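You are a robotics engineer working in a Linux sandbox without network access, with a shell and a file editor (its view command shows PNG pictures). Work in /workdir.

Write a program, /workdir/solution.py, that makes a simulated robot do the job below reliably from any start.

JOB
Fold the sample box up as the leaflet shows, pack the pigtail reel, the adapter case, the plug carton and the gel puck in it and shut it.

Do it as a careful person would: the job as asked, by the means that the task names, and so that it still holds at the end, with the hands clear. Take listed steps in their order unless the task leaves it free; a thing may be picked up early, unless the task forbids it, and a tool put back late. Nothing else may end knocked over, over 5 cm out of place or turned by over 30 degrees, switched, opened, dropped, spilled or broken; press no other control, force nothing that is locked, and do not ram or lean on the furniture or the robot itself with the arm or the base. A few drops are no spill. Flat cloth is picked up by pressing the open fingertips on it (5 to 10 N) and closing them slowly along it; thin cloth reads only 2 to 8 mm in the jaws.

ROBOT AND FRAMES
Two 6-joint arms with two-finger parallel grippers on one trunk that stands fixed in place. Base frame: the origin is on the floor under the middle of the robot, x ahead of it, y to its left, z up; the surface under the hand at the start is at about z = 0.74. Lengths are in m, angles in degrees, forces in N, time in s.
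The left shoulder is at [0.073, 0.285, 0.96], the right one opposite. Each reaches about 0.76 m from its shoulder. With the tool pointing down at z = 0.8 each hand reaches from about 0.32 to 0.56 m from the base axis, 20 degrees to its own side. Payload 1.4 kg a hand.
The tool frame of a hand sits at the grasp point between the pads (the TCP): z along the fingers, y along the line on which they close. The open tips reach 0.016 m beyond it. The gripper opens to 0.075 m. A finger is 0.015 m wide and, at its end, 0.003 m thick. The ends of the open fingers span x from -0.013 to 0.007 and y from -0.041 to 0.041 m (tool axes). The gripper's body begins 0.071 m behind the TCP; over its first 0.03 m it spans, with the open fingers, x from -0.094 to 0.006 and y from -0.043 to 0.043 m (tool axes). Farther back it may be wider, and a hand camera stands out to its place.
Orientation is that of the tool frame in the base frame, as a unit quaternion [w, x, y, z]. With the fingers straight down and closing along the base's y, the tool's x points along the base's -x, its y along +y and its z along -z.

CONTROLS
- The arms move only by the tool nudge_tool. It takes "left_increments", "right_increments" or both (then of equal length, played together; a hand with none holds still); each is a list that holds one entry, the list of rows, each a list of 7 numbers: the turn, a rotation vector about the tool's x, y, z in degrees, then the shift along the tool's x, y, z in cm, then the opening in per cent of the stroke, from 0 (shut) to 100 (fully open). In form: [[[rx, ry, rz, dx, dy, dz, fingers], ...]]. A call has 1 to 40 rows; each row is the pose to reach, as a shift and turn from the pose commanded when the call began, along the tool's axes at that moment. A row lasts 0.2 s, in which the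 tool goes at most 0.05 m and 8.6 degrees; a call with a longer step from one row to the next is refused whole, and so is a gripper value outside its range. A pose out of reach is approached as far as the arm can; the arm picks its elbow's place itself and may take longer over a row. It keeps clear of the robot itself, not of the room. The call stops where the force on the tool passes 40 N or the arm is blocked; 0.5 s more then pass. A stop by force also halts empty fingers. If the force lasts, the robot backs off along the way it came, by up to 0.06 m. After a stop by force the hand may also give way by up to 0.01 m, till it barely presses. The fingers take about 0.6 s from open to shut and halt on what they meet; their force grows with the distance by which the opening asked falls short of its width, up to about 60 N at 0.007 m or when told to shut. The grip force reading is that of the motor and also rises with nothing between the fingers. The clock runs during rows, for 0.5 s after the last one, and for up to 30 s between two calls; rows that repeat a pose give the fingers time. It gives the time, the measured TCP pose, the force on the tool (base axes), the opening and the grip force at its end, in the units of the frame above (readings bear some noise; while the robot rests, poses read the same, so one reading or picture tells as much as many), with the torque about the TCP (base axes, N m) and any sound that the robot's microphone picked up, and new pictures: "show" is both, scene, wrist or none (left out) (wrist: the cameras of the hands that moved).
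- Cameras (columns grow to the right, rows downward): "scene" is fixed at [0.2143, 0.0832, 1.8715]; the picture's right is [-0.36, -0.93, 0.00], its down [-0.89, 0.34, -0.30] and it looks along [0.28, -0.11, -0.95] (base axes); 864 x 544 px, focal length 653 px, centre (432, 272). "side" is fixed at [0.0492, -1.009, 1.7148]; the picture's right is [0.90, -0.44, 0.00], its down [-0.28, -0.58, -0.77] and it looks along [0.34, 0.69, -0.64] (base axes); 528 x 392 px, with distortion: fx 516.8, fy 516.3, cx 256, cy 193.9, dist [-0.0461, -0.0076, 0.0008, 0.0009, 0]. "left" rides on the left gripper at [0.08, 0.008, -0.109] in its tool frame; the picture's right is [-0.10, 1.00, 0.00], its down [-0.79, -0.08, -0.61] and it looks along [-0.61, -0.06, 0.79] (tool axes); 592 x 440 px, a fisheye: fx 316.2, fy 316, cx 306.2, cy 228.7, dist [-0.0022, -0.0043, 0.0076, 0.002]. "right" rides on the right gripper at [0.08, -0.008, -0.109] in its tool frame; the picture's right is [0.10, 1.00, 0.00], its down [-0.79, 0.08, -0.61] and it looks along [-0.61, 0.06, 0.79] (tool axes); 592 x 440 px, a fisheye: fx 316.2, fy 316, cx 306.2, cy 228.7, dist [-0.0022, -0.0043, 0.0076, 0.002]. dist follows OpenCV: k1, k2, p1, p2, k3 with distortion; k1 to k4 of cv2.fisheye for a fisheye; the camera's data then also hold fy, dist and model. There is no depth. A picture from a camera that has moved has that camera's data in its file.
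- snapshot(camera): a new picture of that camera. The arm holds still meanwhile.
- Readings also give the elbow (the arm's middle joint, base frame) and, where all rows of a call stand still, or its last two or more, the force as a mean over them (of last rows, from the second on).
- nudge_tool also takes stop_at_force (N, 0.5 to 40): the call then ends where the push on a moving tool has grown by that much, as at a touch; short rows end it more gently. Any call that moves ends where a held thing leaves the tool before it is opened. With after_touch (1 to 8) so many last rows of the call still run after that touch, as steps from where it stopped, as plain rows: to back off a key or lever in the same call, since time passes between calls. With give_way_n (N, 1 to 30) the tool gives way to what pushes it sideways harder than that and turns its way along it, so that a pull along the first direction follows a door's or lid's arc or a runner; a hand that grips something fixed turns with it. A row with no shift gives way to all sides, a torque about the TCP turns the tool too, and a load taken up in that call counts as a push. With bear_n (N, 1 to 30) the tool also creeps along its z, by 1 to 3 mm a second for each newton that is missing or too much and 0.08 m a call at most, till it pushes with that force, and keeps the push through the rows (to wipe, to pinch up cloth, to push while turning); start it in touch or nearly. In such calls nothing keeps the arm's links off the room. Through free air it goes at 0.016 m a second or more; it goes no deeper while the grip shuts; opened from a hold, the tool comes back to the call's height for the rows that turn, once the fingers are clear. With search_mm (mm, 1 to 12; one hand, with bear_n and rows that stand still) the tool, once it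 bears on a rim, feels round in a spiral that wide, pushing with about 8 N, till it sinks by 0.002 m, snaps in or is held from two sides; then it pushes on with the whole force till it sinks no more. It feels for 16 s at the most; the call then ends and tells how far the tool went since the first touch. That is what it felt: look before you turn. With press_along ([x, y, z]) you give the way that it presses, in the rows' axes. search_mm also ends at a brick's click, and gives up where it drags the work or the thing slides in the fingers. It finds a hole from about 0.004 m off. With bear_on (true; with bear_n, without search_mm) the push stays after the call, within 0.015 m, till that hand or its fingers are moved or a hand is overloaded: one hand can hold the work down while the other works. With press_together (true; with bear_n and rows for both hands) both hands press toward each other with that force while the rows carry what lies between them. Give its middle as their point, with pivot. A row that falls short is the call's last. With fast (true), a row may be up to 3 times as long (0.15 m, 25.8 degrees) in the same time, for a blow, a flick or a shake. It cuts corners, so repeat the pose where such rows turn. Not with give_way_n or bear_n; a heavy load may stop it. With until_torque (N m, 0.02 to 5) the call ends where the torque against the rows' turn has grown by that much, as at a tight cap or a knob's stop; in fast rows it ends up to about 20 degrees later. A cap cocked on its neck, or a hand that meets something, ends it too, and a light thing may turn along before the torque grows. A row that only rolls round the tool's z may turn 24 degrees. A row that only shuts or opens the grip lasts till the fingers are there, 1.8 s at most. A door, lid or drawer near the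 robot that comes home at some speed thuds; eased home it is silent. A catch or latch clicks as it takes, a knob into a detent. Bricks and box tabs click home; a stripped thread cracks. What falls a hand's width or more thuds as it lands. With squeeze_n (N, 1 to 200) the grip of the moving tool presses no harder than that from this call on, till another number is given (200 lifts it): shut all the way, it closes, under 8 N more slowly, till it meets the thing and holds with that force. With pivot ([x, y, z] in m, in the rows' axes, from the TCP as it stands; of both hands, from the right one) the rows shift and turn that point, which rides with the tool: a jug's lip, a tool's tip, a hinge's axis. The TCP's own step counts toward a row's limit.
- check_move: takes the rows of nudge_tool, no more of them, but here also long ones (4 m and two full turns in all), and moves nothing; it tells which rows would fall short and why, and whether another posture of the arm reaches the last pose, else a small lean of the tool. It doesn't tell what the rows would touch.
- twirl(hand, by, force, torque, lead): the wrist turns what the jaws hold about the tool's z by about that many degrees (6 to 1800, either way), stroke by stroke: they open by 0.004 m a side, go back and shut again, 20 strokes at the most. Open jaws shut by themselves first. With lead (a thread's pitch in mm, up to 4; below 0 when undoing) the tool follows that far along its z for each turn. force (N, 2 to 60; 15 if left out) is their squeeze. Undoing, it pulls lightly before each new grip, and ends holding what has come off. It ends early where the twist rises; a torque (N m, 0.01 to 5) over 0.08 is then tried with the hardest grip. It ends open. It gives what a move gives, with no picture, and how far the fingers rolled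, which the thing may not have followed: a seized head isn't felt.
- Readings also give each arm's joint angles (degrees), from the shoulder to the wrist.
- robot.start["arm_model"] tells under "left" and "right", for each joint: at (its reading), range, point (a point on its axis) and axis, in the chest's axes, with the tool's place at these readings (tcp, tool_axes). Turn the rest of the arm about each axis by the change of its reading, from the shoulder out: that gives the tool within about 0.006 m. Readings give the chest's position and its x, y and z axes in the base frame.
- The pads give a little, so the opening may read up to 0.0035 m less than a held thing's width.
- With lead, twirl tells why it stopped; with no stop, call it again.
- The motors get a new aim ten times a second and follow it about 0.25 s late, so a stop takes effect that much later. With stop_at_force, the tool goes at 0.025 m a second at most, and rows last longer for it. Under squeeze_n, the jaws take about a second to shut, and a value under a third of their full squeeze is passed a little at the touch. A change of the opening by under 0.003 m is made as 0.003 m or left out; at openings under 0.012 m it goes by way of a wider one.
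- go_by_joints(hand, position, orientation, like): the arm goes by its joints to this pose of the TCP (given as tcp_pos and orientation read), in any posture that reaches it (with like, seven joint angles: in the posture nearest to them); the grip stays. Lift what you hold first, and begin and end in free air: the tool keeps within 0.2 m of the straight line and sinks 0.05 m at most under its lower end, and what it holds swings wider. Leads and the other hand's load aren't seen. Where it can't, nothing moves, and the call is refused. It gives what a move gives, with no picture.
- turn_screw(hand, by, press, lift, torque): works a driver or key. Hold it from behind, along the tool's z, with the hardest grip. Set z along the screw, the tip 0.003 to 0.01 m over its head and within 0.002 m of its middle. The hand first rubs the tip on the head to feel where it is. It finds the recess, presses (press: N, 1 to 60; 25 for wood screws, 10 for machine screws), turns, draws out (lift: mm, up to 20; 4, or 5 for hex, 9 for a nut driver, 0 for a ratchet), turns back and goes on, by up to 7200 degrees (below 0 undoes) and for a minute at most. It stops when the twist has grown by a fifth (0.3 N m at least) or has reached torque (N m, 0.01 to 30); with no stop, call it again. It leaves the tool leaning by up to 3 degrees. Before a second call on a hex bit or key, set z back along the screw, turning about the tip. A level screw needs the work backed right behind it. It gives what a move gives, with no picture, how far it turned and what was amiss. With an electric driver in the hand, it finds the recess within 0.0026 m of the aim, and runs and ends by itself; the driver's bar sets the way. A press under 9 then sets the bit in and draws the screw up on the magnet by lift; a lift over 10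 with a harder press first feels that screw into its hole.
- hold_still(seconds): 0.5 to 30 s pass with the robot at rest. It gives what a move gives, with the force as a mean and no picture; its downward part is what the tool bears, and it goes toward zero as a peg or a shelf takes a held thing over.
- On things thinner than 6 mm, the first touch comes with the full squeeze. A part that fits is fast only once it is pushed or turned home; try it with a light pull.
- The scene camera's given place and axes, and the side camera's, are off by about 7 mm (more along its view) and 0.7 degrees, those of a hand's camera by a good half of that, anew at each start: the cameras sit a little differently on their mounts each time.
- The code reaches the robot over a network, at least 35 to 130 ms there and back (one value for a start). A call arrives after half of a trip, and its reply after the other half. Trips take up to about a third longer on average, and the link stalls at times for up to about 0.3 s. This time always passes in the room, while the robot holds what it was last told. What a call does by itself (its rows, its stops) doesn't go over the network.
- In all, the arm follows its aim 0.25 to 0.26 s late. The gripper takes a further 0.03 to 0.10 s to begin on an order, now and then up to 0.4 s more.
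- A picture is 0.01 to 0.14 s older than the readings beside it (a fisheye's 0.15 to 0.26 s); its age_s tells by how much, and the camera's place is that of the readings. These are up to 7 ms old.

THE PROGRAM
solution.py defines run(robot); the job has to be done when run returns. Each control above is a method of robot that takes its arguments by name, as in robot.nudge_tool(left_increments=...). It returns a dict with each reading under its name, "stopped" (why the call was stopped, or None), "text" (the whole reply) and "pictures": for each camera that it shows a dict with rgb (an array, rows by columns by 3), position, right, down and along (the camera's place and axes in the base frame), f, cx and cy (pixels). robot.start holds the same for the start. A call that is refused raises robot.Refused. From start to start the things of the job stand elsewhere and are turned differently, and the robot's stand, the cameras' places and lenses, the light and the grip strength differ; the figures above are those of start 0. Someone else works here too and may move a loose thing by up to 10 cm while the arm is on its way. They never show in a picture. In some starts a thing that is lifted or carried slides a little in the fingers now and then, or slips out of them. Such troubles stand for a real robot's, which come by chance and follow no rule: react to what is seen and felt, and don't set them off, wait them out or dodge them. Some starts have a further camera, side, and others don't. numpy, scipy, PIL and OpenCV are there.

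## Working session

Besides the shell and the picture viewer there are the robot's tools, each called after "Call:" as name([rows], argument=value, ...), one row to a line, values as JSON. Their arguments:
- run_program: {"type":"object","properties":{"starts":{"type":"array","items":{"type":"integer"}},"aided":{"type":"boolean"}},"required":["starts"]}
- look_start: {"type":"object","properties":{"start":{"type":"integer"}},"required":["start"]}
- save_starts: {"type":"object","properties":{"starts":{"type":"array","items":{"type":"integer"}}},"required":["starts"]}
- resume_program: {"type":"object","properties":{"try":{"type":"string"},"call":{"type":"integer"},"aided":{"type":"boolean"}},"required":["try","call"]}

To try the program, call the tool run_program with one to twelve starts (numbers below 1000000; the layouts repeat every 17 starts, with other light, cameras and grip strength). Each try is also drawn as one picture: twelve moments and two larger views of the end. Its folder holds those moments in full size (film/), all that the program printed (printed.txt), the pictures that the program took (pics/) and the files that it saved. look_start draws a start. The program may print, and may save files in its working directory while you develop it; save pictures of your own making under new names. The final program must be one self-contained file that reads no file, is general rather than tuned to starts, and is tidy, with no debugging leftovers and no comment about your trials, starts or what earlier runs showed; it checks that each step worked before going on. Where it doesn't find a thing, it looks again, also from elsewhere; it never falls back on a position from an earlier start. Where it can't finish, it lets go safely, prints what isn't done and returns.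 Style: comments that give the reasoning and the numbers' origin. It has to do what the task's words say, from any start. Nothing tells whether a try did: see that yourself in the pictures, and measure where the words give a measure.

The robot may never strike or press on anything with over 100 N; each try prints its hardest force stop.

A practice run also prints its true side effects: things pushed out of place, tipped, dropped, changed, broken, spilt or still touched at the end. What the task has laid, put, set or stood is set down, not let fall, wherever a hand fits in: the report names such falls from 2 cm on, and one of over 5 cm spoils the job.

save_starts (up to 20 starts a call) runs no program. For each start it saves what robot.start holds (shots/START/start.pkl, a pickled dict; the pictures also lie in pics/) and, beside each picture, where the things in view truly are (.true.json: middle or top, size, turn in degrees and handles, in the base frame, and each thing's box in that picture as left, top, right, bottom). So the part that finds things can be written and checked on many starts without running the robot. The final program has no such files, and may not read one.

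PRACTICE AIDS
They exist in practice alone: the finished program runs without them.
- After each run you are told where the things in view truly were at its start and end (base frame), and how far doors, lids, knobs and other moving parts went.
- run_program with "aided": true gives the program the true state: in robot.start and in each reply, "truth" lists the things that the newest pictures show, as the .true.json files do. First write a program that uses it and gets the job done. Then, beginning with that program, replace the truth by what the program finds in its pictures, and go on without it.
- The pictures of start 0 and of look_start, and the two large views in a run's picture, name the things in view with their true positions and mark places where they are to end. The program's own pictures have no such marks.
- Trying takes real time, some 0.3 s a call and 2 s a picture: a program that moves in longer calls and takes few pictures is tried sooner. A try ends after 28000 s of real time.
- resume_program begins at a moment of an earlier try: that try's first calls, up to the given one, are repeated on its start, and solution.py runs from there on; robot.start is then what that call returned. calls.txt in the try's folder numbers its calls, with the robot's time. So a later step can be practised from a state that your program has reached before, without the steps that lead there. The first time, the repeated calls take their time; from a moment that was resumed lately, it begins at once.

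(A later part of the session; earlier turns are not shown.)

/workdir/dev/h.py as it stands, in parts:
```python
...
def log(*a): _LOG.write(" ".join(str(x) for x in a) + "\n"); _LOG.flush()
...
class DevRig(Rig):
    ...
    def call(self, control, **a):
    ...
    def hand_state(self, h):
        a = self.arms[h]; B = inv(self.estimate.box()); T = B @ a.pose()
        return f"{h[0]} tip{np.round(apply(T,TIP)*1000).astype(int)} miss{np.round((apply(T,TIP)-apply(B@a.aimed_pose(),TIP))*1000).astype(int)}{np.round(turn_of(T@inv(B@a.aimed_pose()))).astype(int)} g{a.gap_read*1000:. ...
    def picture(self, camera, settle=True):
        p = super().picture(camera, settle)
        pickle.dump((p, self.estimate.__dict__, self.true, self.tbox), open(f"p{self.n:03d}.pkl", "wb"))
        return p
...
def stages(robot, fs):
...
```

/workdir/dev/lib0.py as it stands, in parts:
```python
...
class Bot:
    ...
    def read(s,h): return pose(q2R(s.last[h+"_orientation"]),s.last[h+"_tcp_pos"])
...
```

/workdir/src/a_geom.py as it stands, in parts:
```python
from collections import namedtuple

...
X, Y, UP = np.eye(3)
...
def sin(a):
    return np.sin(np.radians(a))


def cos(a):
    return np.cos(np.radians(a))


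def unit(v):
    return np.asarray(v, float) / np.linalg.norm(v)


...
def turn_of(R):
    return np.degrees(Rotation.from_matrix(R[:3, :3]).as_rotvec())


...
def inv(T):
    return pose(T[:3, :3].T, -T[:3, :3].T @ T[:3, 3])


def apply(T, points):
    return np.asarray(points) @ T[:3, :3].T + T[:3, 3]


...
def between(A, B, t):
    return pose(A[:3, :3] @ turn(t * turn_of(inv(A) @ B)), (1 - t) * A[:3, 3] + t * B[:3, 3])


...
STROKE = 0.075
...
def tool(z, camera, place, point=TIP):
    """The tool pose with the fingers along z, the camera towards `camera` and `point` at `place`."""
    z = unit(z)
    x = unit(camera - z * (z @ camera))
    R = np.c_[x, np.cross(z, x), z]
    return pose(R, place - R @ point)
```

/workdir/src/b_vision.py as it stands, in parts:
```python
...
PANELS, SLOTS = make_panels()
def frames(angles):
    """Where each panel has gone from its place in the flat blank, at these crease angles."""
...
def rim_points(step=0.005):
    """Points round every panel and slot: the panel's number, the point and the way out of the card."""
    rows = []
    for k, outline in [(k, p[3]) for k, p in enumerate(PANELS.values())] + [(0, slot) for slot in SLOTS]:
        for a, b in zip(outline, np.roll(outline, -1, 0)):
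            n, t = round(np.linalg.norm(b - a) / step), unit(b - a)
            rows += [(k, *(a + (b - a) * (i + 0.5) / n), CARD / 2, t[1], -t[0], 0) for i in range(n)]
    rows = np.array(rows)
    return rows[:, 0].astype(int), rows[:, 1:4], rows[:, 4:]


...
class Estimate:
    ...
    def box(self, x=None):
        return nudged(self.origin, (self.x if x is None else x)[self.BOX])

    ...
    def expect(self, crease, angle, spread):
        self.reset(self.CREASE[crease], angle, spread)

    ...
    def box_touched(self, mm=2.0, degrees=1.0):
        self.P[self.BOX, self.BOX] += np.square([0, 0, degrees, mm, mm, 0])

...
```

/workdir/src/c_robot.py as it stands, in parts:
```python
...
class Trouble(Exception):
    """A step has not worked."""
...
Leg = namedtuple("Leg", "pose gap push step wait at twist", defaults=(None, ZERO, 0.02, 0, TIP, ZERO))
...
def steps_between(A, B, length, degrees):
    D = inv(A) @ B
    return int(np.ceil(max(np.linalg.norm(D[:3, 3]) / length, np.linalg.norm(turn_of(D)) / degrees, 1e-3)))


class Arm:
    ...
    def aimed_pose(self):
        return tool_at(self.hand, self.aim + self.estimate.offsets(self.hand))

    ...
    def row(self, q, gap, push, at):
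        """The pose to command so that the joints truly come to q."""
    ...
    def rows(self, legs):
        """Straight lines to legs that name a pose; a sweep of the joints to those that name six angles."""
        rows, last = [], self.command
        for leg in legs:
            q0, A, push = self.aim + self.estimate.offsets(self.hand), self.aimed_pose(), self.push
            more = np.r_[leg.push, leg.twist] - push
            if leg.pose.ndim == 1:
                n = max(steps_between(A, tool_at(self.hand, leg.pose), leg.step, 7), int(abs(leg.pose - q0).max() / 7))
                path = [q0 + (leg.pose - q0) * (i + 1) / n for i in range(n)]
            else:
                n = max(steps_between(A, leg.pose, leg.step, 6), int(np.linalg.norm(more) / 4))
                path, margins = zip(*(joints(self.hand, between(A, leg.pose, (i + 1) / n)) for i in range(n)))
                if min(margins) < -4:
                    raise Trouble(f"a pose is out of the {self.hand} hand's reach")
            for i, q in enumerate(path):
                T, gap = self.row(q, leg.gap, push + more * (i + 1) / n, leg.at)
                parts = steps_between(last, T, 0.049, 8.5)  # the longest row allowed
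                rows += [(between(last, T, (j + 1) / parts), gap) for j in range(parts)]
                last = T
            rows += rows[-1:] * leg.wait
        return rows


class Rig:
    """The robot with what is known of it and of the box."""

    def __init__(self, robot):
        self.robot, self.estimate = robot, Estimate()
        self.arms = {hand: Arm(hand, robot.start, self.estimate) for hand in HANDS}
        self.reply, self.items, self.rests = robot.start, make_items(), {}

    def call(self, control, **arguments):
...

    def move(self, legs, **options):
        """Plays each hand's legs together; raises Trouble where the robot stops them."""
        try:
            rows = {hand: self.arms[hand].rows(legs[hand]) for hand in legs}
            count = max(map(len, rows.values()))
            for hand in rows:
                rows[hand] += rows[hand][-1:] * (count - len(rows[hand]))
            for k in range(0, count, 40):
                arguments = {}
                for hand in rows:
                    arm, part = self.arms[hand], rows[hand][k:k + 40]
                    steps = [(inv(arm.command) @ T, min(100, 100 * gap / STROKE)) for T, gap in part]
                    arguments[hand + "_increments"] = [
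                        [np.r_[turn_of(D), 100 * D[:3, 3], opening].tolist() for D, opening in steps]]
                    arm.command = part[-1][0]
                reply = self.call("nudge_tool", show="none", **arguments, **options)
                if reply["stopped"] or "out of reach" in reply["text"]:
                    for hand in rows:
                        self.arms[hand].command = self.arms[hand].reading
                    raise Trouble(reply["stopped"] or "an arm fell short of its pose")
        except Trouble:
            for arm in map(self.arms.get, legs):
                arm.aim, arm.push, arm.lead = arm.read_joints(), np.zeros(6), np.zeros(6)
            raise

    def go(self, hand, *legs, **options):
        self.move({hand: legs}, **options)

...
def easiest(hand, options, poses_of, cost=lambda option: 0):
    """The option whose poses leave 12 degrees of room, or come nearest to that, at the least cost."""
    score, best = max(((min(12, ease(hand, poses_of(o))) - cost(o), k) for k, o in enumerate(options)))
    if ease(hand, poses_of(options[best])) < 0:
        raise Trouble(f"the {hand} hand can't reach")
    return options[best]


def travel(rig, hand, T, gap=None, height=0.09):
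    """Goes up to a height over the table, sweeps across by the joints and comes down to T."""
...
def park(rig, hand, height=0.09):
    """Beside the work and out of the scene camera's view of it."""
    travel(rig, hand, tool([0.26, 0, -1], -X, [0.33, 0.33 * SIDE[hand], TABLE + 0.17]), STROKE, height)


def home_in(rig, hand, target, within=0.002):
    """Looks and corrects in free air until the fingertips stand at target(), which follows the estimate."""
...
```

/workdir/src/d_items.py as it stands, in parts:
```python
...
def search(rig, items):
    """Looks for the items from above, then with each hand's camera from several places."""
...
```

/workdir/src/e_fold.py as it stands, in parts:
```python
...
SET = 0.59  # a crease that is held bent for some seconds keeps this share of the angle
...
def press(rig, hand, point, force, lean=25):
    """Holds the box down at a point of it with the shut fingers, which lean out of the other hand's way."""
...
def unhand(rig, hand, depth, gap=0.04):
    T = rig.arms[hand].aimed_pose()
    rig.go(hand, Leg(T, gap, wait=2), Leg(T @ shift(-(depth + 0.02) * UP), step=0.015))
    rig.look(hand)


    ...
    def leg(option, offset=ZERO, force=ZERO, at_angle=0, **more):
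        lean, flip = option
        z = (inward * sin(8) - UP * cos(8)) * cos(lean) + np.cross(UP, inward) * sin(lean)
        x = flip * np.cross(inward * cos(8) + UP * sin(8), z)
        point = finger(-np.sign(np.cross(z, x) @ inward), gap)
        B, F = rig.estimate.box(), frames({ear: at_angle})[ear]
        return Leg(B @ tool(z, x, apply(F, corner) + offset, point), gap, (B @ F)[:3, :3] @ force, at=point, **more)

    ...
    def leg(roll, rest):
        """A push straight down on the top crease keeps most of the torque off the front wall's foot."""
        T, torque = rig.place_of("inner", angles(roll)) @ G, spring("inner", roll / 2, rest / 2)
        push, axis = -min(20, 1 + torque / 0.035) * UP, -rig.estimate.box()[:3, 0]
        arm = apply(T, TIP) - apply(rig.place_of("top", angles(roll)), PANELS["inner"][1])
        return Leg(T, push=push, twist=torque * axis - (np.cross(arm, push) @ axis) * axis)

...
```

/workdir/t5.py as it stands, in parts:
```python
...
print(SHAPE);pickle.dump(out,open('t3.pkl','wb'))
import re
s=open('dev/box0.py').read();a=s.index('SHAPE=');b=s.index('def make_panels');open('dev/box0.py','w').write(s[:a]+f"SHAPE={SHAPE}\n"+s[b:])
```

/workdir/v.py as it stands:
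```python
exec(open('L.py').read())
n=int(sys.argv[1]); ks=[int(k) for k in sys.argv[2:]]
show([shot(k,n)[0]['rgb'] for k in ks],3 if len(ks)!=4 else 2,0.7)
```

```bash
cd /workdir && cat > dev/f2.py <<'EOF'
def spring2(panel, angle, rest=0):
    _, _, axis, outline = PANELS[panel]
    return 1.2 * np.ptp(outline @ axis[:2]) * np.clip((angle - rest) / max(14, rest * (1 / SET - 1)), -1, 1)
def s_let(rig):
    for c, a in (("front", 51), ("top", 1), ("inner", 57)): rig.estimate.expect(c, a, 4)
    rig.estimate.box_touched(4, 2)
    unhand(rig, "left", 0.027); park(rig, "left")
    press(rig, "right", (0, 0.06), 15, 35); rig.note("held", "right")
def s_roll(rig):
    hand, C, reach = "left", ("front", "top", "inner"), 0.032
    f0, i0 = 51, 57
    def note(m): rig.call("hold_still", seconds=.5); rig.picture(hand, False); log(m, rig.hand_state(hand), [round(rig.true[c]) for c in C + (("side", 1), ("side", -1), ("ear", 1, -1), ("ear", -1, -1))], rig.tbox["centre"], rig.tbox["tilt"])
    def astride(front, inner, flip, back=0, load=1):
        F, B = frames({"front": front, "inner": inner}), rig.estimate.box()
        P = apply(F["front"], [0, -0.1284 + reach, 0]), apply(F["inner"], [0, -0.1284 - reach, 0])
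        z = unit(F["front"][:3, 1] - F["inner"][:3, 1])
        on_inner = spring2("inner", inner, i0) / reach * F["inner"][:3, 2]
        left = spring2("front", front, f0) + np.cross(P[1] - PANELS["front"][1], on_inner)[0]
        force = on_inner + left / (0.052 - reach) * F["front"][:3, 2]
        return Leg(B @ tool(z, flip * X, (P[0] + P[1]) / 2 - back * z), np.linalg.norm(P[1] - P[0]), load * B[:3, :3] @ force, step=0.008)
    path = [(70, 57), (80, 62), (85, 75), (85, 90), (85, 105), (86, 120), (88, 135)]
    flip = easiest(hand, (-1, 1), lambda flip: [astride(*a, flip).pose for a in path] + [astride(*path[0], flip, .03).pose])
    log("flip", flip, [(round(astride(*a, flip).gap * 1000), astride(*a, flip).push.round(1).tolist()) for a in path])
    first = lambda: astride(70, 57, flip, .035, 0)
    travel(rig, hand, first().pose, first().gap, 0.11)
    home_in(rig, hand, lambda: first().pose, .003)
    for a in path:
        rig.go(hand, astride(*a, flip)); note(a)
    B = rig.estimate.box()
    for tilt, gap in ((15, .02), (8, .014), (0, 0)):
        z = Y * sin(tilt) - UP * cos(tilt); y = np.cross(X, z)
        T = B @ tool(z, flip * X, np.array([0, -.078, .016]) + max(gap, .009) / 2 * y)
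        rig.go(hand, Leg(T, gap, -4 * UP, step=.006, wait=4, twist=-.2 * B[:3, 0]), squeeze_n=200); note((tilt, gap))
    rig.call("hold_still", seconds=4); note("held")
def run(robot): stages(robot, [("curl", None), ("let", s_let), ("roll", s_roll)])
EOF
echo "033_start8 curl" > resume.txt; ./mk f2
```

```text
(no output)
```

Call:
resume_program(try="033_start8", call=338, aided=true)

```text
start 8: the program ran to its end; ended at 533 s after 39 calls; force stops 0; side effects: wb box is still touched; wb box front is still touched; wb box inner is still touched; picture: runs/034_start8/film.png
truly, at the start (base frame, m): sample box middle [0.405, -0.031, 0.741], turned -89.0 degrees; pigtail reel middle [0.48, 0.312, 0.75], turned 4.0 degrees; sample box inside top [0.406, -0.031, 0.743], turned -89.0 degrees; adapter case middle [0.579, -0.227, 0.75], turned -121.0 degrees; plug carton middle [0.269, 0.209, 0.749], turned -17.0 degrees; gel puck middle [0.45, -0.275, 0.749], turned 174.0 degrees; sample box left front ear middle [0.302, 0.082, 0.741], turned to -0.0 degrees (shut 90.0, open 0.0); sample box left side middle [0.403, 0.083, 0.741], turned to 0.0 degrees (shut 90.0, open 0.0); sample box front wall middle [0.305, -0.032, 0.741], turned to -0.0 degrees (shut 90.0, open 0.0); sample box wall top middle [0.279, -0.032, 0.741], turned to -0.0 degrees (shut 90.0, open 0.0); sample box inner wall middle [0.254, -0.032, 0.741], turned to 0.0 degrees (shut 90.0, open 0.0); sample box left back ear middle [0.502, 0.084, 0.741], turned to 0.0 degrees (shut 90.0, open 0.0); sample box back wall middle [0.504, -0.03, 0.741], turned to -0.0 degrees (shut 90.0, open 0.0); sample box right front ear middle [0.304, -0.146, 0.741], turned to -0.0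 degrees (shut 90.0, open 0.0); sample box left lid wing middle [0.6, 0.076, 0.741], turned to 0.0 degrees (shut 90.0, open 0.0); sample box right side middle [0.406, -0.145, 0.741], turned to 0.0 degrees (shut 90.0, open 0.0)
truly, at the end (base frame, m): sample box middle [0.388, 0.023, 0.741], turned -179.0 degrees; pigtail reel middle [0.355, 0.446, 0.75], turned 17.0 degrees; sample box inside top [0.388, 0.022, 0.743], turned -179.0 degrees; adapter case middle [0.453, -0.444, 0.75], turned 179.0 degrees; plug carton middle [0.461, 0.48, 0.749], turned 0.0 degrees; gel puck middle [0.366, -0.446, 0.749], turned 83.0 degrees; sample box wall top middle [0.387, 0.099, 0.79], turned to 6.8 degrees (shut 90.0, open 0.0); sample box inner wall middle [0.388, 0.077, 0.788], turned to 95.0 degrees (shut 90.0, open 0.0); sample box front wall middle [0.387, 0.1, 0.764], turned to 90.6 degrees (shut 90.0, open 0.0); sample box back wall middle [0.39, -0.076, 0.742], turned to 0.0 degrees (shut 90.0, open 0.0); sample box left front ear middle [0.455, 0.097, 0.769], turned to 90.9 degrees (shut 90.0, open 0.0); sample box right back ear middle [0.318, -0.054, 0.768], turned to 81.8 degrees (shut 90.0, open 0.0); sample box right front ear middle [0.32, 0.095, 0.769], turned to 91.1 degrees (shut 90.0, open 0.0); sample box left back ear middle [0.46, -0.053, 0.768], turned to 80.8 degrees (shut 90.0, open 0.0); sample box right side middle [0.293, 0.022, 0.764], turned to 79.6 degrees (shut 90.0, open 0.0); sample box left side middle [0.484, 0.024, 0.764], turned to 80.1 degrees (shut 90.0, open 0.0)
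truly, parts that move: sample box left front ear turns from 90 (shut) to 0 (open) degrees: -0 at the start, -0 to 91.4 on the way, 90.9 at the end; sample box left side turns from 90 (shut) to 0 (open) degrees: 0 at the start, 0 to 80.1 on the way, 80.1 at the end; sample box front wall turns from 90 (shut) to 0 (open) degrees: -0 at the start, -0 to 90.7 on the way, 90.6 at the end; sample box wall top turns from 90 (shut) to 0 (open) degrees: -0 at the start, -0 to 13.9 on the way, 6.8 at the end; sample box inner wall turns from 90 (shut) to 0 (open) degrees: 0 at the start, -0.2 to 97 on the way, 95 at the end; sample box left back ear turns from 90 (shut) to 0 (open) degrees: 0 at the start, 0 to 82.3 on the way, 80.8 at the end; sample box back wall turns from 90 (shut) to 0 (open) degrees: -0 at the start, -0 to -0 on the way, 0 at the end; sample box right front ear turns from 90 (shut) to 0 (open) degrees: -0 at the start, -0 to 91.2 on the way, 91.1 at the end
```

```bash
cd /workdir && ./lg | cut -c1-260
```

```text
[341] look left n232 l tip[  24 -102   99] miss[2 1 0][0 0 0] g39.9/0 F[ 0 -1 -1] box 0.387 0.025 1 y-180 t0 e[ 0  0 -1]-0 front=44/44 inner=56/56 S+=78/77 E+-=82/83 E++=82/84 S-=78/77 E--=82/83 E-+=82/83
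[345] look right n83 r tip[-1 56 22] miss[ 2 -3  2][0 0 0] g0.0/43 F[-1  0  1] box 0.387 0.025 1 y-180 t0 e[-1 -1 -1]-1 
[348] look right n84 r tip[ 0 58 22] miss[ 0 -1  3][0 0 0] g0.0/44 F[0 0 1] box 0.387 0.025 1 y-180 t0 e[-2 -2 -1]-1 
[350] held: r tip[ 4 63  0] miss[ 4  3 -4][1 0 1] g0.0/43 F[ 2  0 16] box 0.388 0.025 0 y-180 t0 e[-3 -2  0]-1 S-=80/77
=== mark let call 351 t=510
flip 1 [(58, [-0.1, -5.6, 2.1]), (56, [-0.1, -7.2, 0.5]), (53, [-0.1, -4.9, -2.5]), (47, [-0.0, -2.3, -5.3]), (41, [-0.0, -3.4, -6.1]), (35, [-0.1, -6.1, -5.3]), (27, [-0.1, -8.2, -4.4])]
[354] look left n42 l tip[  -2 -115   50] miss[-2  1 -2][-1  2 -1] g58.0/0 F[1 1 1] box 0.388 0.025 0 y-180 t0 e[-2 -2  0]-1 
[357] look left n47 l tip[  -3 -117   53] miss[ 0 -1 -2][-1  0  0] g58.0/0 F[0 0 0] box 0.388 0.025 0 y-180 t0 e[-3 -3  0]-1 
[360] look left n47 l tip[   4 -116   51] miss[ 5  0 -2][ 0 -2  0] g58.0/0 F[1 1 0] box 0.388 0.025 0 y-180 t0 e[-3 -3  0]-1 
(70, 57) l tip[  8 -75  56] miss[6 4 7][ 2 -3 -1] g58.2/1 F[ 1 -3 -2] [83, 1, 57, 77, 80, 88, 88] [0.388, 0.024, 0.741] 0
(80, 62) l tip[  8 -66  50] miss[8 5 3][ 1 -2 -1] g58.2/1 F[-1 -3 -1] [89, 1, 57, 77, 80, 89, 89] [0.388, 0.024, 0.741] 0
(85, 75) l tip[  4 -62  41] miss[ 4  4 -2][ 1 -1  0] g52.3/1 F[ 0 -3  1] [91, 3, 67, 77, 80, 90, 90] [0.388, 0.024, 0.741] 0
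(85, 90) l tip[  3 -63  35] miss[ 3  2 -5][0 0 0] g47.5/1 F[ 0 -1  3] [91, 5, 84, 78, 80, 91, 91] [0.388, 0.024, 0.741] 0
(85, 105) l tip[  2 -61  36] miss[2 4 0][0 0 0] g41.2/1 F[ 1 -1  4] [91, 7, 89, 79, 80, 91, 91] [0.388, 0.024, 0.741] 0
[377] !! stopped in row 2 (left hand): the held thing left the tool; the commanded pose is now the measured one ['stopped in row 2 (left hand): the held thing left the tool; the commanded pose is now the measured one']
Traceback (most recent call last):
  File "solution.py", line 1319, in stages
    for n, f in fs: f(rig); rig.mark(n)
                    ~^^^^^
  File "solution.py", line 1357, in s_roll
    rig.go(hand, astride(*a, flip)); note(a)
    ~~~~~~^^^^^^^^^^^^^^^^^^^^^^^^^
  File "solution.py", line 723, in go
    self.move({hand: legs}, **options)
    ~~~~~~~~~^^^^^^^^^^^^^^^^^^^^^^^^^
  File "solution.py", line 716, in move
    raise Trouble(reply["stopped"] or "an arm fell short of its pose")
<run_path>.Trouble: stopped in row 2 (left hand): the held thing left the tool; the commanded pose is now the measured one
```

```bash
cd /workdir && ls runs/034_start8 | grep pkl | tr '\n' ' '; python3 v.py 34 360 364 367 370 373 376
```

```text
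ck_let.pkl p341.pkl p345.pkl p348.pkl p350.pkl p354.pkl p357.pkl p360.pkl p364.pkl p367.pkl p370.pkl p373.pkl p376.pkl 
```

View /workdir/pics/m.png

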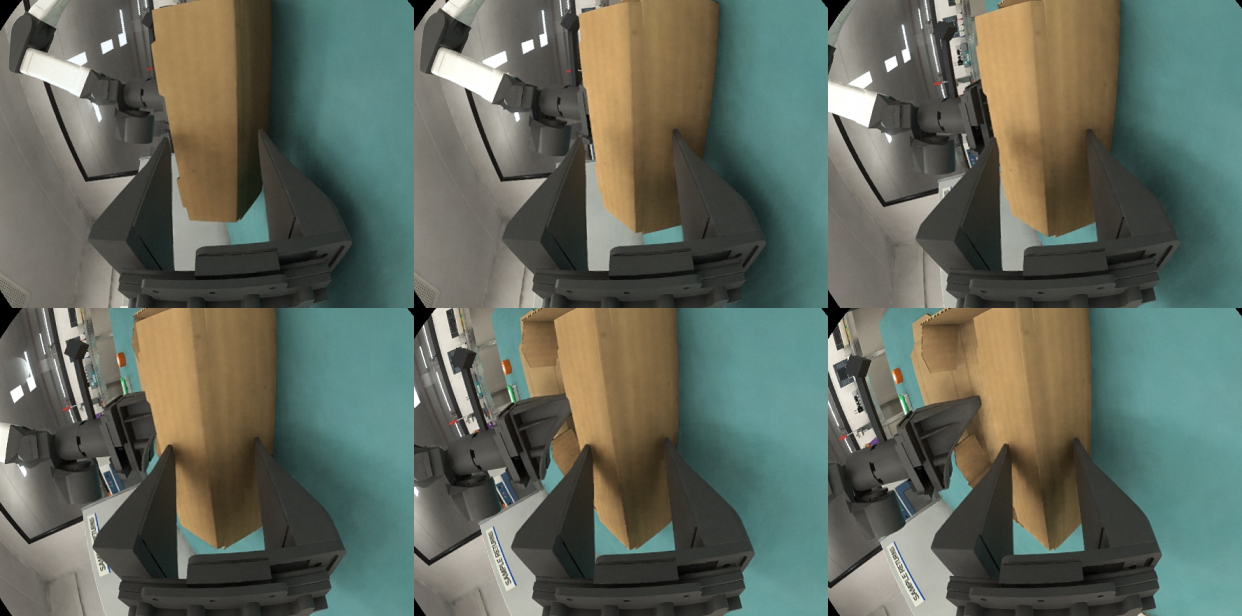

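```bash
cd /workdir && python3 - <<'EOF'
s=open('src/c_robot.py').read()
old=s[s.index("            for i, q in enumerate(path):\n"):s.index("class Rig:")]
new='''            rows += [self.row(q, leg.gap, push + more * (i + 1) / n, leg.at) for i, q in enumerate(path)]
            rows += rows[-1:] * leg.wait
        return rows

    def increments(self, rows):
        """Rows as nudge_tool takes them, from the pose now commanded."""
        steps = [(inv(self.command) @ T, min(100, 100 * gap / STROKE)) for T, gap in rows]
        self.command = rows[-1][0]
        return [[np.r_[turn_of(D), 100 * D[:3, 3], opening].tolist() for D, opening in steps]]


def split(start, rows):
    """Cuts rows that are longer than nudge_tool allows."""
    result = []
    for T, gap in rows:
        parts = steps_between(start, T, 0.049, 8.5)
        result += [(between(start, T, (j + 1) / parts), gap) for j in range(parts)]
        start = T
    return result


'''
s=s.replace(old,new).replace("rows, last = [], self.command","rows = []")
old=s[s.index("    def move(self, legs, **options):"):s.index("        except Trouble:\n            for arm in map")]
new='''    def move(self, legs, sliding=False, **options):
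        """Plays each hand's legs together; raises Trouble where the robot stops them.

        The robot also stops where card slides out from between the fingers; with `sliding` the move goes on."""
        try:
            rows = {hand: self.arms[hand].rows(legs[hand]) for hand in legs}
            while any(rows.values()):
                rows = {hand: split(self.arms[hand].command, rows[hand]) for hand in rows}
                count = max(map(len, rows.values()))
                rows = {hand: rest + rest[-1:] * (count - len(rest)) for hand, rest in rows.items()}
                arguments = {hand + "_increments": self.arms[hand].increments(rows[hand][:40]) for hand in rows}
                reply, done = self.call("nudge_tool", show="none", **arguments, **options), 40
                if reply["stopped"] or "out of reach" in reply["text"]:
                    for hand in rows:
                        self.arms[hand].command = self.arms[hand].reading
                    if not (sliding and "left the tool" in str(reply["stopped"])):
                        raise Trouble(reply["stopped"] or "an arm fell short of its pose")
                    done = min(int(re.search(r"row (\\d+)", reply["stopped"])[1]), count - 1)
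                rows = {hand: rest[done:] for hand, rest in rows.items()}
'''
s=s.replace(old,new)
open('src/c_robot.py','w').write(s)
s=open('src/a_geom.py').read()
s=s.replace("from collections import namedtuple","import re\nfrom collections import namedtuple")
open('src/a_geom.py','w').write(s)
s=open('dev/f2.py').read()
s=s.replace("rig.go(hand, astride(*a, flip)); note(a)","rig.go(hand, astride(*a, flip), sliding=True); note(a)").replace("squeeze_n=200); note((tilt","squeeze_n=200, sliding=True); note((tilt")
s=s.replace("on_inner = spring2(\"inner\", inner, i0) / reach","on_inner = 1.25 * spring2(\"inner\", inner, i0) / reach")
s=s.replace("force = on_inner + left / (0.052 - reach) * F[\"front\"][:3, 2]","force = on_inner + .5 * max(0, left) / (0.052 - reach) * F[\"front\"][:3, 2] if inner < 100 else on_inner * [0, 0, 1.2]")
s=s.replace("path = [(70, 57), (80, 62), (85, 75), (85, 90), (85, 105), (86, 120), (88, 135)]","path = [(70, 57), (85, 70), (88, 90), (88, 105), (88, 120), (88, 135)]")
open('dev/f2.py','w').write(s)
EOF
echo "034_start8 let" > resume.txt; ./mk f2
```

```text
(no output)
```

Call:
resume_program(try="034_start8", call=351, aided=true)

```text
start 8: the program ran to its end; ended at 551 s after 42 calls; force stops 0; side effects: wb box is still touched; wb box roll is still touched; wb box inner is still touched; picture: runs/035_start8/film.png
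truly, at the start (base frame, m): sample box middle [0.405, -0.031, 0.741], turned -89.0 degrees; pigtail reel middle [0.48, 0.312, 0.75], turned 4.0 degrees; sample box inside top [0.406, -0.031, 0.743], turned -89.0 degrees; adapter case middle [0.579, -0.227, 0.75], turned -121.0 degrees; plug carton middle [0.269, 0.209, 0.749], turned -17.0 degrees; gel puck middle [0.45, -0.275, 0.749], turned 174.0 degrees; sample box left front ear middle [0.302, 0.082, 0.741], turned to -0.0 degrees (shut 90.0, open 0.0); sample box left side middle [0.403, 0.083, 0.741], turned to 0.0 degrees (shut 90.0, open 0.0); sample box front wall middle [0.305, -0.032, 0.741], turned to -0.0 degrees (shut 90.0, open 0.0); sample box wall top middle [0.279, -0.032, 0.741], turned to -0.0 degrees (shut 90.0, open 0.0); sample box inner wall middle [0.254, -0.032, 0.741], turned to 0.0 degrees (shut 90.0, open 0.0); sample box left back ear middle [0.502, 0.084, 0.741], turned to 0.0 degrees (shut 90.0, open 0.0); sample box back wall middle [0.504, -0.03, 0.741], turned to -0.0 degrees (shut 90.0, open 0.0); sample box right front ear middle [0.304, -0.146, 0.741], turned to -0.0 degrees (shut 90.0, open 0.0); sample box left lid wing middle [0.6, 0.076, 0.741], turned to 0.0 degrees (shut 90.0, open 0.0); sample box right side middle [0.406, -0.145, 0.741], turned to 0.0 degrees (shut 90.0, open 0.0)
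truly, at the end (base frame, m): sample box middle [0.398, 0.015, 0.741], turned 180.0 degrees; pigtail reel middle [0.355, 0.446, 0.75], turned 17.0 degrees; sample box inside top [0.398, 0.013, 0.743], turned 180.0 degrees; adapter case middle [0.453, -0.444, 0.75], turned 179.0 degrees; plug carton middle [0.461, 0.48, 0.749], turned 0.0 degrees; gel puck middle [0.366, -0.446, 0.749], turned 83.0 degrees; sample box front wall middle [0.399, 0.104, 0.76], turned to 56.7 degrees (shut 90.0, open 0.0); sample box inner wall middle [0.399, 0.098, 0.792], turned to 100.3 degrees (shut 90.0, open 0.0); sample box wall top middle [0.399, 0.118, 0.782], turned to 5.5 degrees (shut 90.0, open 0.0); sample box back wall middle [0.398, -0.084, 0.741], turned to 0.0 degrees (shut 90.0, open 0.0); sample box right front ear middle [0.33, 0.092, 0.769], turned to 82.4 degrees (shut 90.0, open 0.0); sample box right back ear middle [0.326, -0.062, 0.769], turned to 81.7 degrees (shut 90.0, open 0.0); sample box left front ear middle [0.466, 0.092, 0.768], turned to 82.1 degrees (shut 90.0, open 0.0); sample box left back ear middle [0.468, -0.062, 0.768], turned to 82.3 degrees (shut 90.0, open 0.0); sample box right side middle [0.302, 0.015, 0.764], turned to 78.2 degrees (shut 90.0, open 0.0); sample box left side middle [0.494, 0.014, 0.764], turned to 80.3 degrees (shut 90.0, open 0.0)
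truly, parts that move: sample box left front ear turns from 90 (shut) to 0 (open) degrees: -0 at the start, -0 to 82.2 on the way, 82.1 at the end; sample box left side turns from 90 (shut) to 0 (open) degrees: 0 at the start, 0 to 80.4 on the way, 80.3 at the end; sample box front wall turns from 90 (shut) to 0 (open) degrees: -0 at the start, -0 to 56.7 on the way, 56.7 at the end; sample box wall top turns from 90 (shut) to 0 (open) degrees: -0 at the start, -1.5 to 5.5 on the way, 5.5 at the end; sample box inner wall turns from 90 (shut) to 0 (open) degrees: 0 at the start, 0 to 100.5 on the way, 100.3 at the end; sample box left back ear turns from 90 (shut) to 0 (open) degrees: 0 at the start, 0 to 82.7 on the way, 82.3 at the end; sample box back wall turns from 90 (shut) to 0 (open) degrees: -0 at the start, -0 to -0 on the way, 0 at the end; sample box right front ear turns from 90 (shut) to 0 (open) degrees: -0 at the start, -0 to 82.4 on the way, 82.4 at the end
```

```bash
cd /workdir && ./lg | grep -v look | cut -c1-260
```

```text
flip 1 [(58, [-0.0, -2.8, 1.0]), (54, [-0.0, -3.1, -2.3]), (47, [0.0, -0.3, -6.9]), (41, [0.0, -0.0, -9.7]), (35, [0.0, -0.0, -8.8]), (27, [0.0, -0.0, -7.3])]
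(70, 57) l tip[  4 -84  48] miss[ 1 -6  0][ 0 -1  1] g58.6/6 F[ 3 -8  0] [46, -2, 62, 78, 80, 82, 82] [0.392, 0.02, 0.741] 0
[365] !! stopped in row 2 (left hand): the held thing left the tool; the commanded pose is now the measured one ['stopped in row 2 (left hand): the held thing left the tool; the commanded pose is now the measured one']
(85, 70) l tip[  1 -66  40] miss[ 1  0 -5][0 1 0] g53.1/2 F[-1 -2  0] [49, 2, 75, 78, 80, 82, 82] [0.394, 0.014, 0.741] 0
(88, 90) l tip[  4 -71  21] miss[  4  -8 -18][-3  1 -1] g47.7/1 F[1 0 2] [35, 4, 83, 78, 80, 82, 82] [0.394, 0.01, 0.741] 0
(88, 105) l tip[  5 -74  12] miss[  5 -12 -22][-4  1 -1] g41.6/0 F[0 1 3] [28, 5, 93, 78, 80, 82, 82] [0.394, 0.011, 0.742] 0
(88, 120) l tip[  4 -76  10] miss[  4 -12 -20][-4  1 -1] g39.7/53 F[0 0 1] [30, 6, 99, 78, 80, 82, 82] [0.395, 0.011, 0.742] 0
(88, 135) l tip[  4 -76  10] miss[  4 -10 -17][-2  1 -2] g39.7/53 F[1 1 1] [34, 6, 100, 78, 80, 82, 82] [0.395, 0.011, 0.742] 0
(15, 0.02) l tip[  2 -73  16] miss[ 2 -5 -3][-1  1 -1] g39.7/52 F[2 1 2] [49, 5, 94, 78, 80, 82, 82] [0.398, 0.014, 0.742] 0
(8, 0.014) l tip[  1 -74  15] miss[ 1 -3 -2][ 0  0 -1] g39.7/53 F[2 0 3] [52, 5, 97, 78, 80, 82, 82] [0.398, 0.014, 0.741] 0
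(0, 0) l tip[  1 -75  15] miss[ 1 -2 -1][ 0  0 -1] g39.7/52 F[ 3 -1  2] [56, 6, 100, 78, 80, 82, 82] [0.398, 0.015, 0.741] 0
held l tip[  1 -76  15] miss[ 1 -2 -1][ 0  0 -1] g39.7/52 F[2 0 2] [57, 6, 100, 78, 80, 82, 82] [0.398, 0.015, 0.741] 0
=== mark roll call 393 t=551
```

```bash
cd /workdir && ls runs/035_start8 | grep pkl | tr '\n' ' '; python3 v.py 35 360 364 368 371 377 391
```

```text
ck_roll.pkl p354.pkl p357.pkl p360.pkl p364.pkl p368.pkl p371.pkl p374.pkl p377.pkl p380.pkl p383.pkl p386.pkl p389.pkl p392.pkl Traceback (most recent call last):
  File "/workdir/v.py", line 3, in <module>
    show([shot(k,n)[0]['rgb'] for k in ks],3 if len(ks)!=4 else 2,0.7)
          ~~~~^^^^^
  File "<string>", line 8, in shot
FileNotFoundError: [Errno 2] No such file or directory: '/workdir/runs/035_start8/p391.pkl'
```

View /workdir/pics/m.png

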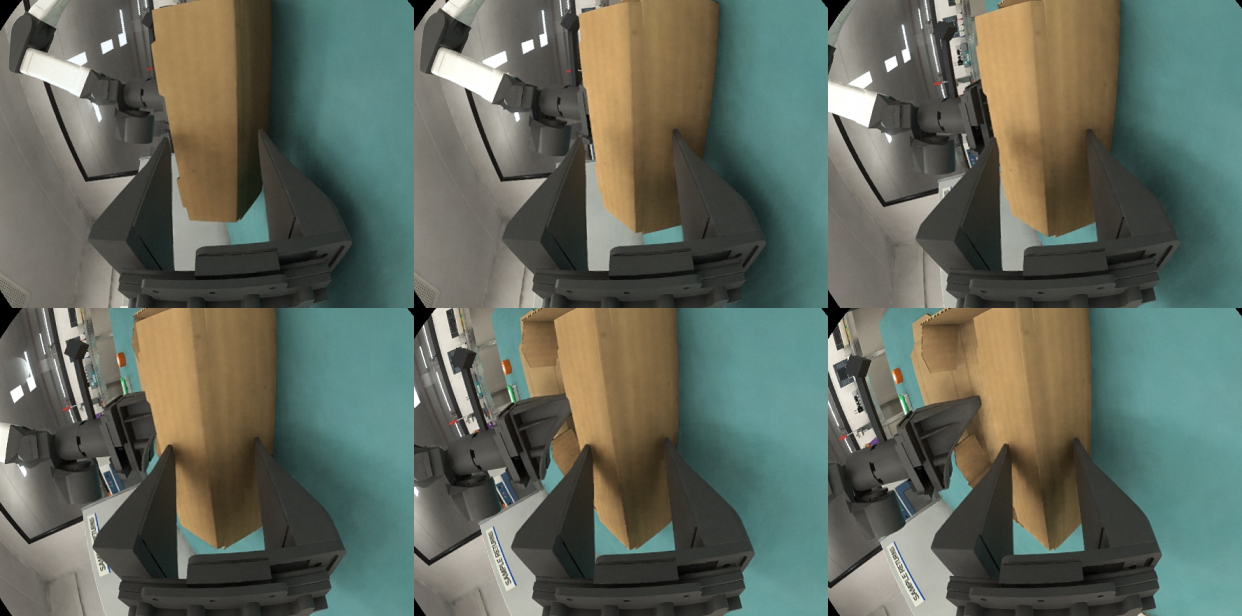

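```bash
cd /workdir && python3 v.py 35 364 371 392
```

```text
(no output)
```

View /workdir/pics/m.png

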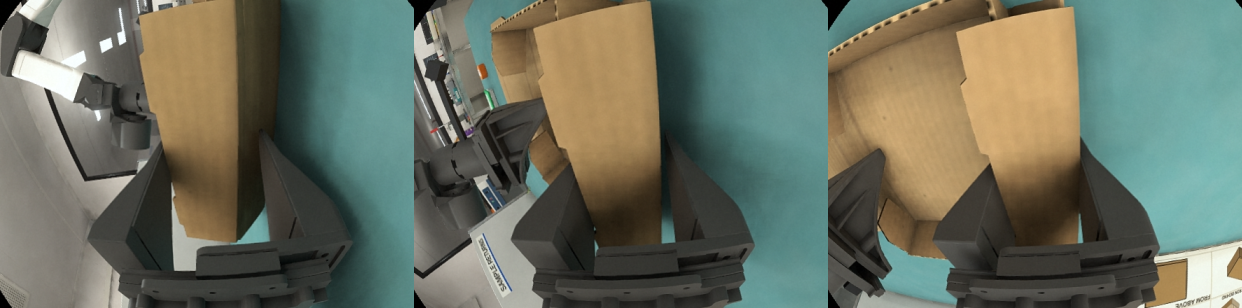

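```bash
cd /workdir && python3 - <<'EOF'
s=open('dev/f2.py').read()
s=s[:s.index("def s_roll")]+'''def s_roll(rig):
    hand, C = "left", ("front", "top", "inner")
    f0, i0 = 45, 57
    rig.go("right", Leg(rig.arms["right"].aimed_pose(), push=-22 * UP))
    def note(m): rig.call("hold_still", seconds=.5); rig.picture(hand, False); log(m, rig.hand_state(hand), [round(rig.true[c]) for c in C + (("side", 1), ("side", -1), ("ear", 1, -1), ("ear", -1, -1))], rig.tbox["centre"], rig.tbox["tilt"])
    def astride(flip, front, tilt, gap, down, push, clear=0, **more):
        """outer fingertip on the front wall, `down` from its top crease"""
        F, B = frames({"front": front})["front"], rig.estimate.box()
        z = Y * sin(tilt) - UP * cos(tilt)
        T = tool(z, flip * X, apply(F, [0, -0.1217 + down, -clear]) + gap / 2 * np.cross(X, z))
        return Leg(B @ T, gap, B[:3, :3] @ np.array([0, *push]), step=0.008, **more)
    path = [(60, 56, .075, .011, (3, 2)), (90, 56, .075, .011, (6, 0)), (90, 54, .05, .012, (6, -1)), (90, 46, .044, .015, (4, -5)), (90, 38, .039, .019, (3, -7)), (90, 28, .032, .024, (2, -7)), (90, 18, .025, .029, (2, -7)), (90, 10, .017, .032, (2, -6)), (90, 3, .0, .033, (3, -4))]
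    flip = easiest(hand, (-1, 1), lambda flip: [astride(flip, *a).pose for a in path])
    first = lambda: astride(flip, 40, 56, .075, .011, (0, 0), .012)
    travel(rig, hand, first().pose, first().gap, 0.11)
    home_in(rig, hand, lambda: first().pose, .004)
    for a in path:
        rig.go(hand, astride(flip, *a, wait=2), sliding=True, squeeze_n=20); note(a)
    rig.go(hand, astride(flip, *a, wait=4), sliding=True, squeeze_n=200); note(a)
    rig.call("hold_still", seconds=4); note("held")
def run(robot): stages(robot, [("curl", None), ("let", s_let), ("roll", s_roll)])
'''
open('dev/f2.py','w').write(s)
EOF
./mk f2
```

```text
(no output)
```

Call:
resume_program(try="034_start8", call=351, aided=true)

```text
start 8: the program ran to its end; ended at 549 s after 41 calls; force stops 0; side effects: wb box is still touched; wb box front is still touched; wb box inner is still touched; picture: runs/036_start8/film.png
truly, at the start (base frame, m): sample box middle [0.405, -0.031, 0.741], turned -89.0 degrees; pigtail reel middle [0.48, 0.312, 0.75], turned 4.0 degrees; sample box inside top [0.406, -0.031, 0.743], turned -89.0 degrees; adapter case middle [0.579, -0.227, 0.75], turned -121.0 degrees; plug carton middle [0.269, 0.209, 0.749], turned -17.0 degrees; gel puck middle [0.45, -0.275, 0.749], turned 174.0 degrees; sample box left front ear middle [0.302, 0.082, 0.741], turned to -0.0 degrees (shut 90.0, open 0.0); sample box left side middle [0.403, 0.083, 0.741], turned to 0.0 degrees (shut 90.0, open 0.0); sample box front wall middle [0.305, -0.032, 0.741], turned to -0.0 degrees (shut 90.0, open 0.0); sample box wall top middle [0.279, -0.032, 0.741], turned to -0.0 degrees (shut 90.0, open 0.0); sample box inner wall middle [0.254, -0.032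, 0.741], turned to 0.0 degrees (shut 90.0, open 0.0); sample box left back ear middle [0.502, 0.084, 0.741], turned to 0.0 degrees (shut 90.0, open 0.0); sample box back wall middle [0.504, -0.03, 0.741], turned to -0.0 degrees (shut 90.0, open 0.0); sample box right front ear middle [0.304, -0.146, 0.741], turned to -0.0 degrees (shut 90.0, open 0.0); sample box left lid wing middle [0.6, 0.076, 0.741], turned to 0.0 degrees (shut 90.0, open 0.0); sample box right side middle [0.406, -0.145, 0.741], turned to 0.0 degrees (shut 90.0, open 0.0)
truly, at the end (base frame, m): sample box middle [0.388, 0.024, 0.741], turned -180.0 degrees; pigtail reel middle [0.355, 0.446, 0.75], turned 17.0 degrees; sample box inside top [0.388, 0.022, 0.743], turned -180.0 degrees; adapter case middle [0.453, -0.444, 0.75], turned 179.0 degrees; plug carton middle [0.461, 0.48, 0.749], turned 0.0 degrees; gel puck middle [0.366, -0.446, 0.749], turned 83.0 degrees; sample box wall top middle [0.387, 0.097, 0.789], turned to 50.6 degrees (shut 90.0, open 0.0); sample box inner wall middle [0.388, 0.093, 0.769], turned to 124.0 degrees (shut 90.0, open 0.0); sample box front wall middle [0.387, 0.1, 0.764], turned to 90.6 degrees (shut 90.0, open 0.0); sample box back wall middle [0.389, -0.075, 0.741], turned to 0.0 degrees (shut 90.0, open 0.0); sample box left front ear middle [0.451, 0.098, 0.765], turned to 89.9 degrees (shut 90.0, open 0.0); sample box right back ear middle [0.321, -0.053, 0.765], turned to 81.8 degrees (shut 90.0, open 0.0); sample box left back ear middle [0.456, -0.052, 0.765], turned to 81.5 degrees (shut 90.0, open 0.0); sample box right front ear middle [0.324, 0.097, 0.765], turned to 89.9 degrees (shut 90.0, open 0.0); sample box right side middle [0.296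, 0.023, 0.764], turned to 87.5 degrees (shut 90.0, open 0.0); sample box left side middle [0.481, 0.025, 0.764], turned to 87.5 degrees (shut 90.0, open 0.0)
truly, parts that move: sample box left front ear turns from 90 (shut) to 0 (open) degrees: -0 at the start, -0 to 97.2 on the way, 89.9 at the end; sample box left side turns from 90 (shut) to 0 (open) degrees: 0 at the start, 0 to 87.5 on the way, 87.5 at the end; sample box front wall turns from 90 (shut) to 0 (open) degrees: -0 at the start, -0 to 91.6 on the way, 90.6 at the end; sample box wall top turns from 90 (shut) to 0 (open) degrees: -0 at the start, -0 to 50.6 on the way, 50.6 at the end; sample box inner wall turns from 90 (shut) to 0 (open) degrees: 0 at the start, 0 to 125.7 on the way, 124 at the end; sample box left back ear turns from 90 (shut) to 0 (open) degrees: 0 at the start, 0 to 81.5 on the way, 81.5 at the end; sample box back wall turns from 90 (shut) to 0 (open) degrees: -0 at the start, -0 to -0 on the way, 0 at the end; sample box right front ear turns from 90 (shut) to 0 (open) degrees: -0 at the start, -0 to 95.4 on the way, 89.9 at the end
```

```bash
cd /workdir && ./lg | grep -v look | cut -c1-260
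```

```text
(60, 56, 0.075, 0.011, (3, 2)) l tip[  1 -69  59] miss[ 1  4 -2][ 0  0 -1] g75.0/0 F[-1 -1 -3] [65, 1, 57, 78, 80, 83, 84] [0.388, 0.025, 0.741] 0
(90, 56, 0.075, 0.011, (6, 0)) l tip[  3 -55  65] miss[ 2  2 -2][0 0 0] g75.0/0 F[-1 -6 -1] [91, 1, 57, 77, 80, 91, 92] [0.388, 0.025, 0.741] 0
(90, 54, 0.05, 0.012, (6, -1)) l tip[  2 -61  53] miss[ 1  2 -2][-1  0  0] g49.8/1 F[ 0 -4  1] [92, 1, 57, 77, 80, 95, 97] [0.388, 0.024, 0.741] 0
(90, 46, 0.044, 0.015, (4, -5)) l tip[  1 -61  40] miss[ 1  2 -8][ 0  0 -1] g44.1/1 F[-1 -2  2] [92, 5, 79, 77, 80, 95, 97] [0.388, 0.024, 0.741] 0
(90, 38, 0.039, 0.019, (3, -7)) l tip[  1 -61  37] miss[ 1  1 -2][0 0 0] g38.9/1 F[ 1 -3  5] [91, 8, 88, 79, 80, 95, 96] [0.388, 0.024, 0.741] 0
(90, 28, 0.032, 0.024, (2, -7)) l tip[  1 -63  37] miss[1 1 6][ 1 -1  0] g32.3/4 F[ 1 -4 10] [91, 7, 97, 80, 81, 93, 94] [0.388, 0.024, 0.741] 0
(90, 18, 0.025, 0.029, (2, -7)) l tip[  1 -64  34] miss[ 1  2 13][0 0 0] g25.4/9 F[ 3 -4 12] [91, 11, 111, 82, 82, 91, 91] [0.388, 0.024, 0.741] 0
(90, 10, 0.017, 0.032, (2, -6)) l tip[  1 -66  33] miss[ 1  4 17][1 0 0] g21.4/16 F[ 2 -4 14] [90, 14, 119, 84, 84, 90, 90] [0.388, 0.024, 0.741] 0
(90, 3, 0.0, 0.033, (3, -4)) l tip[  1 -67  33] miss[ 1 11 19][3 0 0] g18.9/16 F[ 2 -4 11] [90, 19, 122, 85, 85, 90, 90] [0.388, 0.024, 0.741] 0
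(90, 3, 0.0, 0.033, (3, -4)) l tip[  1 -70  32] miss[ 1  8 18][1 0 0] g11.3/38 F[ 2 -3 11] [90, 38, 125, 87, 87, 90, 90] [0.388, 0.024, 0.741] 0
held l tip[  1 -71  31] miss[ 1  7 18][1 0 0] g8.8/60 F[ 2 -2 11] [91, 50, 124, 88, 88, 90, 90] [0.388, 0.024, 0.741] 0
=== mark roll call 392 t=550
```

```bash
cd /workdir && cat >> dev/f2.py <<'EOF'
def s_click(rig):
    hand, C = "left", ("front", "top", "inner")
    def note(m): rig.call("hold_still", seconds=.5); rig.picture(hand, False); log(m, rig.hand_state(hand), [round(rig.true[c]) for c in C + (("side", 1), ("side", -1), ("ear", 1, -1), ("ear", -1, -1))], rig.tbox["centre"], rig.tbox["tilt"])
    B = rig.estimate.box()
    def leg(z, gap, down, y=-.0725, **more): return Leg(B @ tool(-UP, X, np.array([0, y, z])), gap, -down * UP, step=.006, twist=-.15 * B[:3, 0], **more)
    rig.go(hand, leg(.031, 0, 2), leg(.031, .022, 2, -.068, wait=4), sliding=True); note("open")
    rig.go(hand, leg(.02, .022, 9, -.068, wait=2), sliding=True); note("down")
    rig.go(hand, leg(.02, 0, 4, wait=8), sliding=True, squeeze_n=200); note("shut")
    rig.call("hold_still", seconds=3); note("held")
    rig.go(hand, leg(.02, 0, 4, wait=4), sliding=True, squeeze_n=18); note("light")
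    for f in (15, 22, 28, 33):
        rig.go(hand, leg(.018, 0, f, wait=4), sliding=True); note(f)
    rig.go(hand, leg(.016, 0, 2, wait=1), leg(.016, .03, 0, wait=4), sliding=True); note("let go")
def run(robot): stages(robot, [("roll", None), ("click", s_click)])
EOF
echo "036_start8 roll" > resume.txt; ./mk f2
```

```text
(no output)
```

Call:
resume_program(try="036_start8", call=392, aided=true)

```text
start 8: the program ran to its end; ended at 583 s after 31 calls; force stops 0; side effects: wb box is still touched; wb box inner is still touched; picture: runs/037_start8/film.png
truly, at the start (base frame, m): sample box middle [0.405, -0.031, 0.741], turned -89.0 degrees; pigtail reel middle [0.48, 0.312, 0.75], turned 4.0 degrees; sample box inside top [0.406, -0.031, 0.743], turned -89.0 degrees; adapter case middle [0.579, -0.227, 0.75], turned -121.0 degrees; plug carton middle [0.269, 0.209, 0.749], turned -17.0 degrees; gel puck middle [0.45, -0.275, 0.749], turned 174.0 degrees; sample box left front ear middle [0.302, 0.082, 0.741], turned to -0.0 degrees (shut 90.0, open 0.0); sample box left side middle [0.403, 0.083, 0.741], turned to 0.0 degrees (shut 90.0, open 0.0); sample box front wall middle [0.305, -0.032, 0.741], turned to -0.0 degrees (shut 90.0, open 0.0); sample box wall top middle [0.279, -0.032, 0.741], turned to -0.0 degrees (shut 90.0, open 0.0); sample box inner wall middle [0.254, -0.032, 0.741], turned to 0.0 degrees (shut 90.0, open 0.0); sample box left back ear middle [0.502, 0.084, 0.741], turned to 0.0 degrees (shut 90.0, open 0.0); sample box back wall middle [0.504, -0.03, 0.741], turned to -0.0 degrees (shut 90.0, open 0.0); sample box right front ear middle [0.304, -0.146, 0.741], turned to -0.0 degrees (shut 90.0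, open 0.0); sample box left lid wing middle [0.6, 0.076, 0.741], turned to 0.0 degrees (shut 90.0, open 0.0); sample box right side middle [0.406, -0.145, 0.741], turned to 0.0 degrees (shut 90.0, open 0.0)
truly, at the end (base frame, m): sample box middle [0.388, 0.024, 0.741], turned -180.0 degrees; pigtail reel middle [0.355, 0.446, 0.75], turned 17.0 degrees; sample box inside top [0.388, 0.023, 0.743], turned -180.0 degrees; adapter case middle [0.453, -0.444, 0.75], turned 179.0 degrees; plug carton middle [0.461, 0.48, 0.749], turned 0.0 degrees; gel puck middle [0.366, -0.446, 0.749], turned 83.0 degrees; sample box front wall middle [0.388, 0.101, 0.764], turned to 89.3 degrees (shut 90.0, open 0.0); sample box inner wall middle [0.388, 0.09, 0.77], turned to 112.9 degrees (shut 90.0, open 0.0); sample box wall top middle [0.388, 0.099, 0.789], turned to 50.7 degrees (shut 90.0, open 0.0); sample box back wall middle [0.389, -0.075, 0.742], turned to 0.0 degrees (shut 90.0, open 0.0); sample box left front ear middle [0.452, 0.098, 0.765], turned to 89.5 degrees (shut 90.0, open 0.0); sample box right front ear middle [0.324, 0.097, 0.765], turned to 89.5 degrees (shut 90.0, open 0.0); sample box right back ear middle [0.321, -0.053, 0.765], turned to 81.8 degrees (shut 90.0, open 0.0); sample box left back ear middle [0.456, -0.052, 0.765], turned to 81.4 degrees (shut 90.0, open 0.0); sample box right side middle [0.296, 0.024, 0.764], turned to 87.5 degrees (shut 90.0, open 0.0); sample box left side middle [0.481, 0.025, 0.764], turned to 87.5 degrees (shut 90.0, open 0.0)
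truly, parts that move: sample box left front ear turns from 90 (shut) to 0 (open) degrees: -0 at the start, -0 to 97.2 on the way, 89.5 at the end; sample box left side turns from 90 (shut) to 0 (open) degrees: 0 at the start, 0 to 87.9 on the way, 87.5 at the end; sample box front wall turns from 90 (shut) to 0 (open) degrees: -0 at the start, -0 to 91.6 on the way, 89.3 at the end; sample box wall top turns from 90 (shut) to 0 (open) degrees: -0 at the start, -0 to 60.9 on the way, 50.7 at the end; sample box inner wall turns from 90 (shut) to 0 (open) degrees: 0 at the start, 0 to 125.7 on the way, 112.9 at the end; sample box left back ear turns from 90 (shut) to 0 (open) degrees: 0 at the start, 0 to 81.5 on the way, 81.4 at the end; sample box back wall turns from 90 (shut) to 0 (open) degrees: -0 at the start, -0 to -0 on the way, 0 at the end; sample box right front ear turns from 90 (shut) to 0 (open) degrees: -0 at the start, -0 to 95.4 on the way, 89.5 at the end
```

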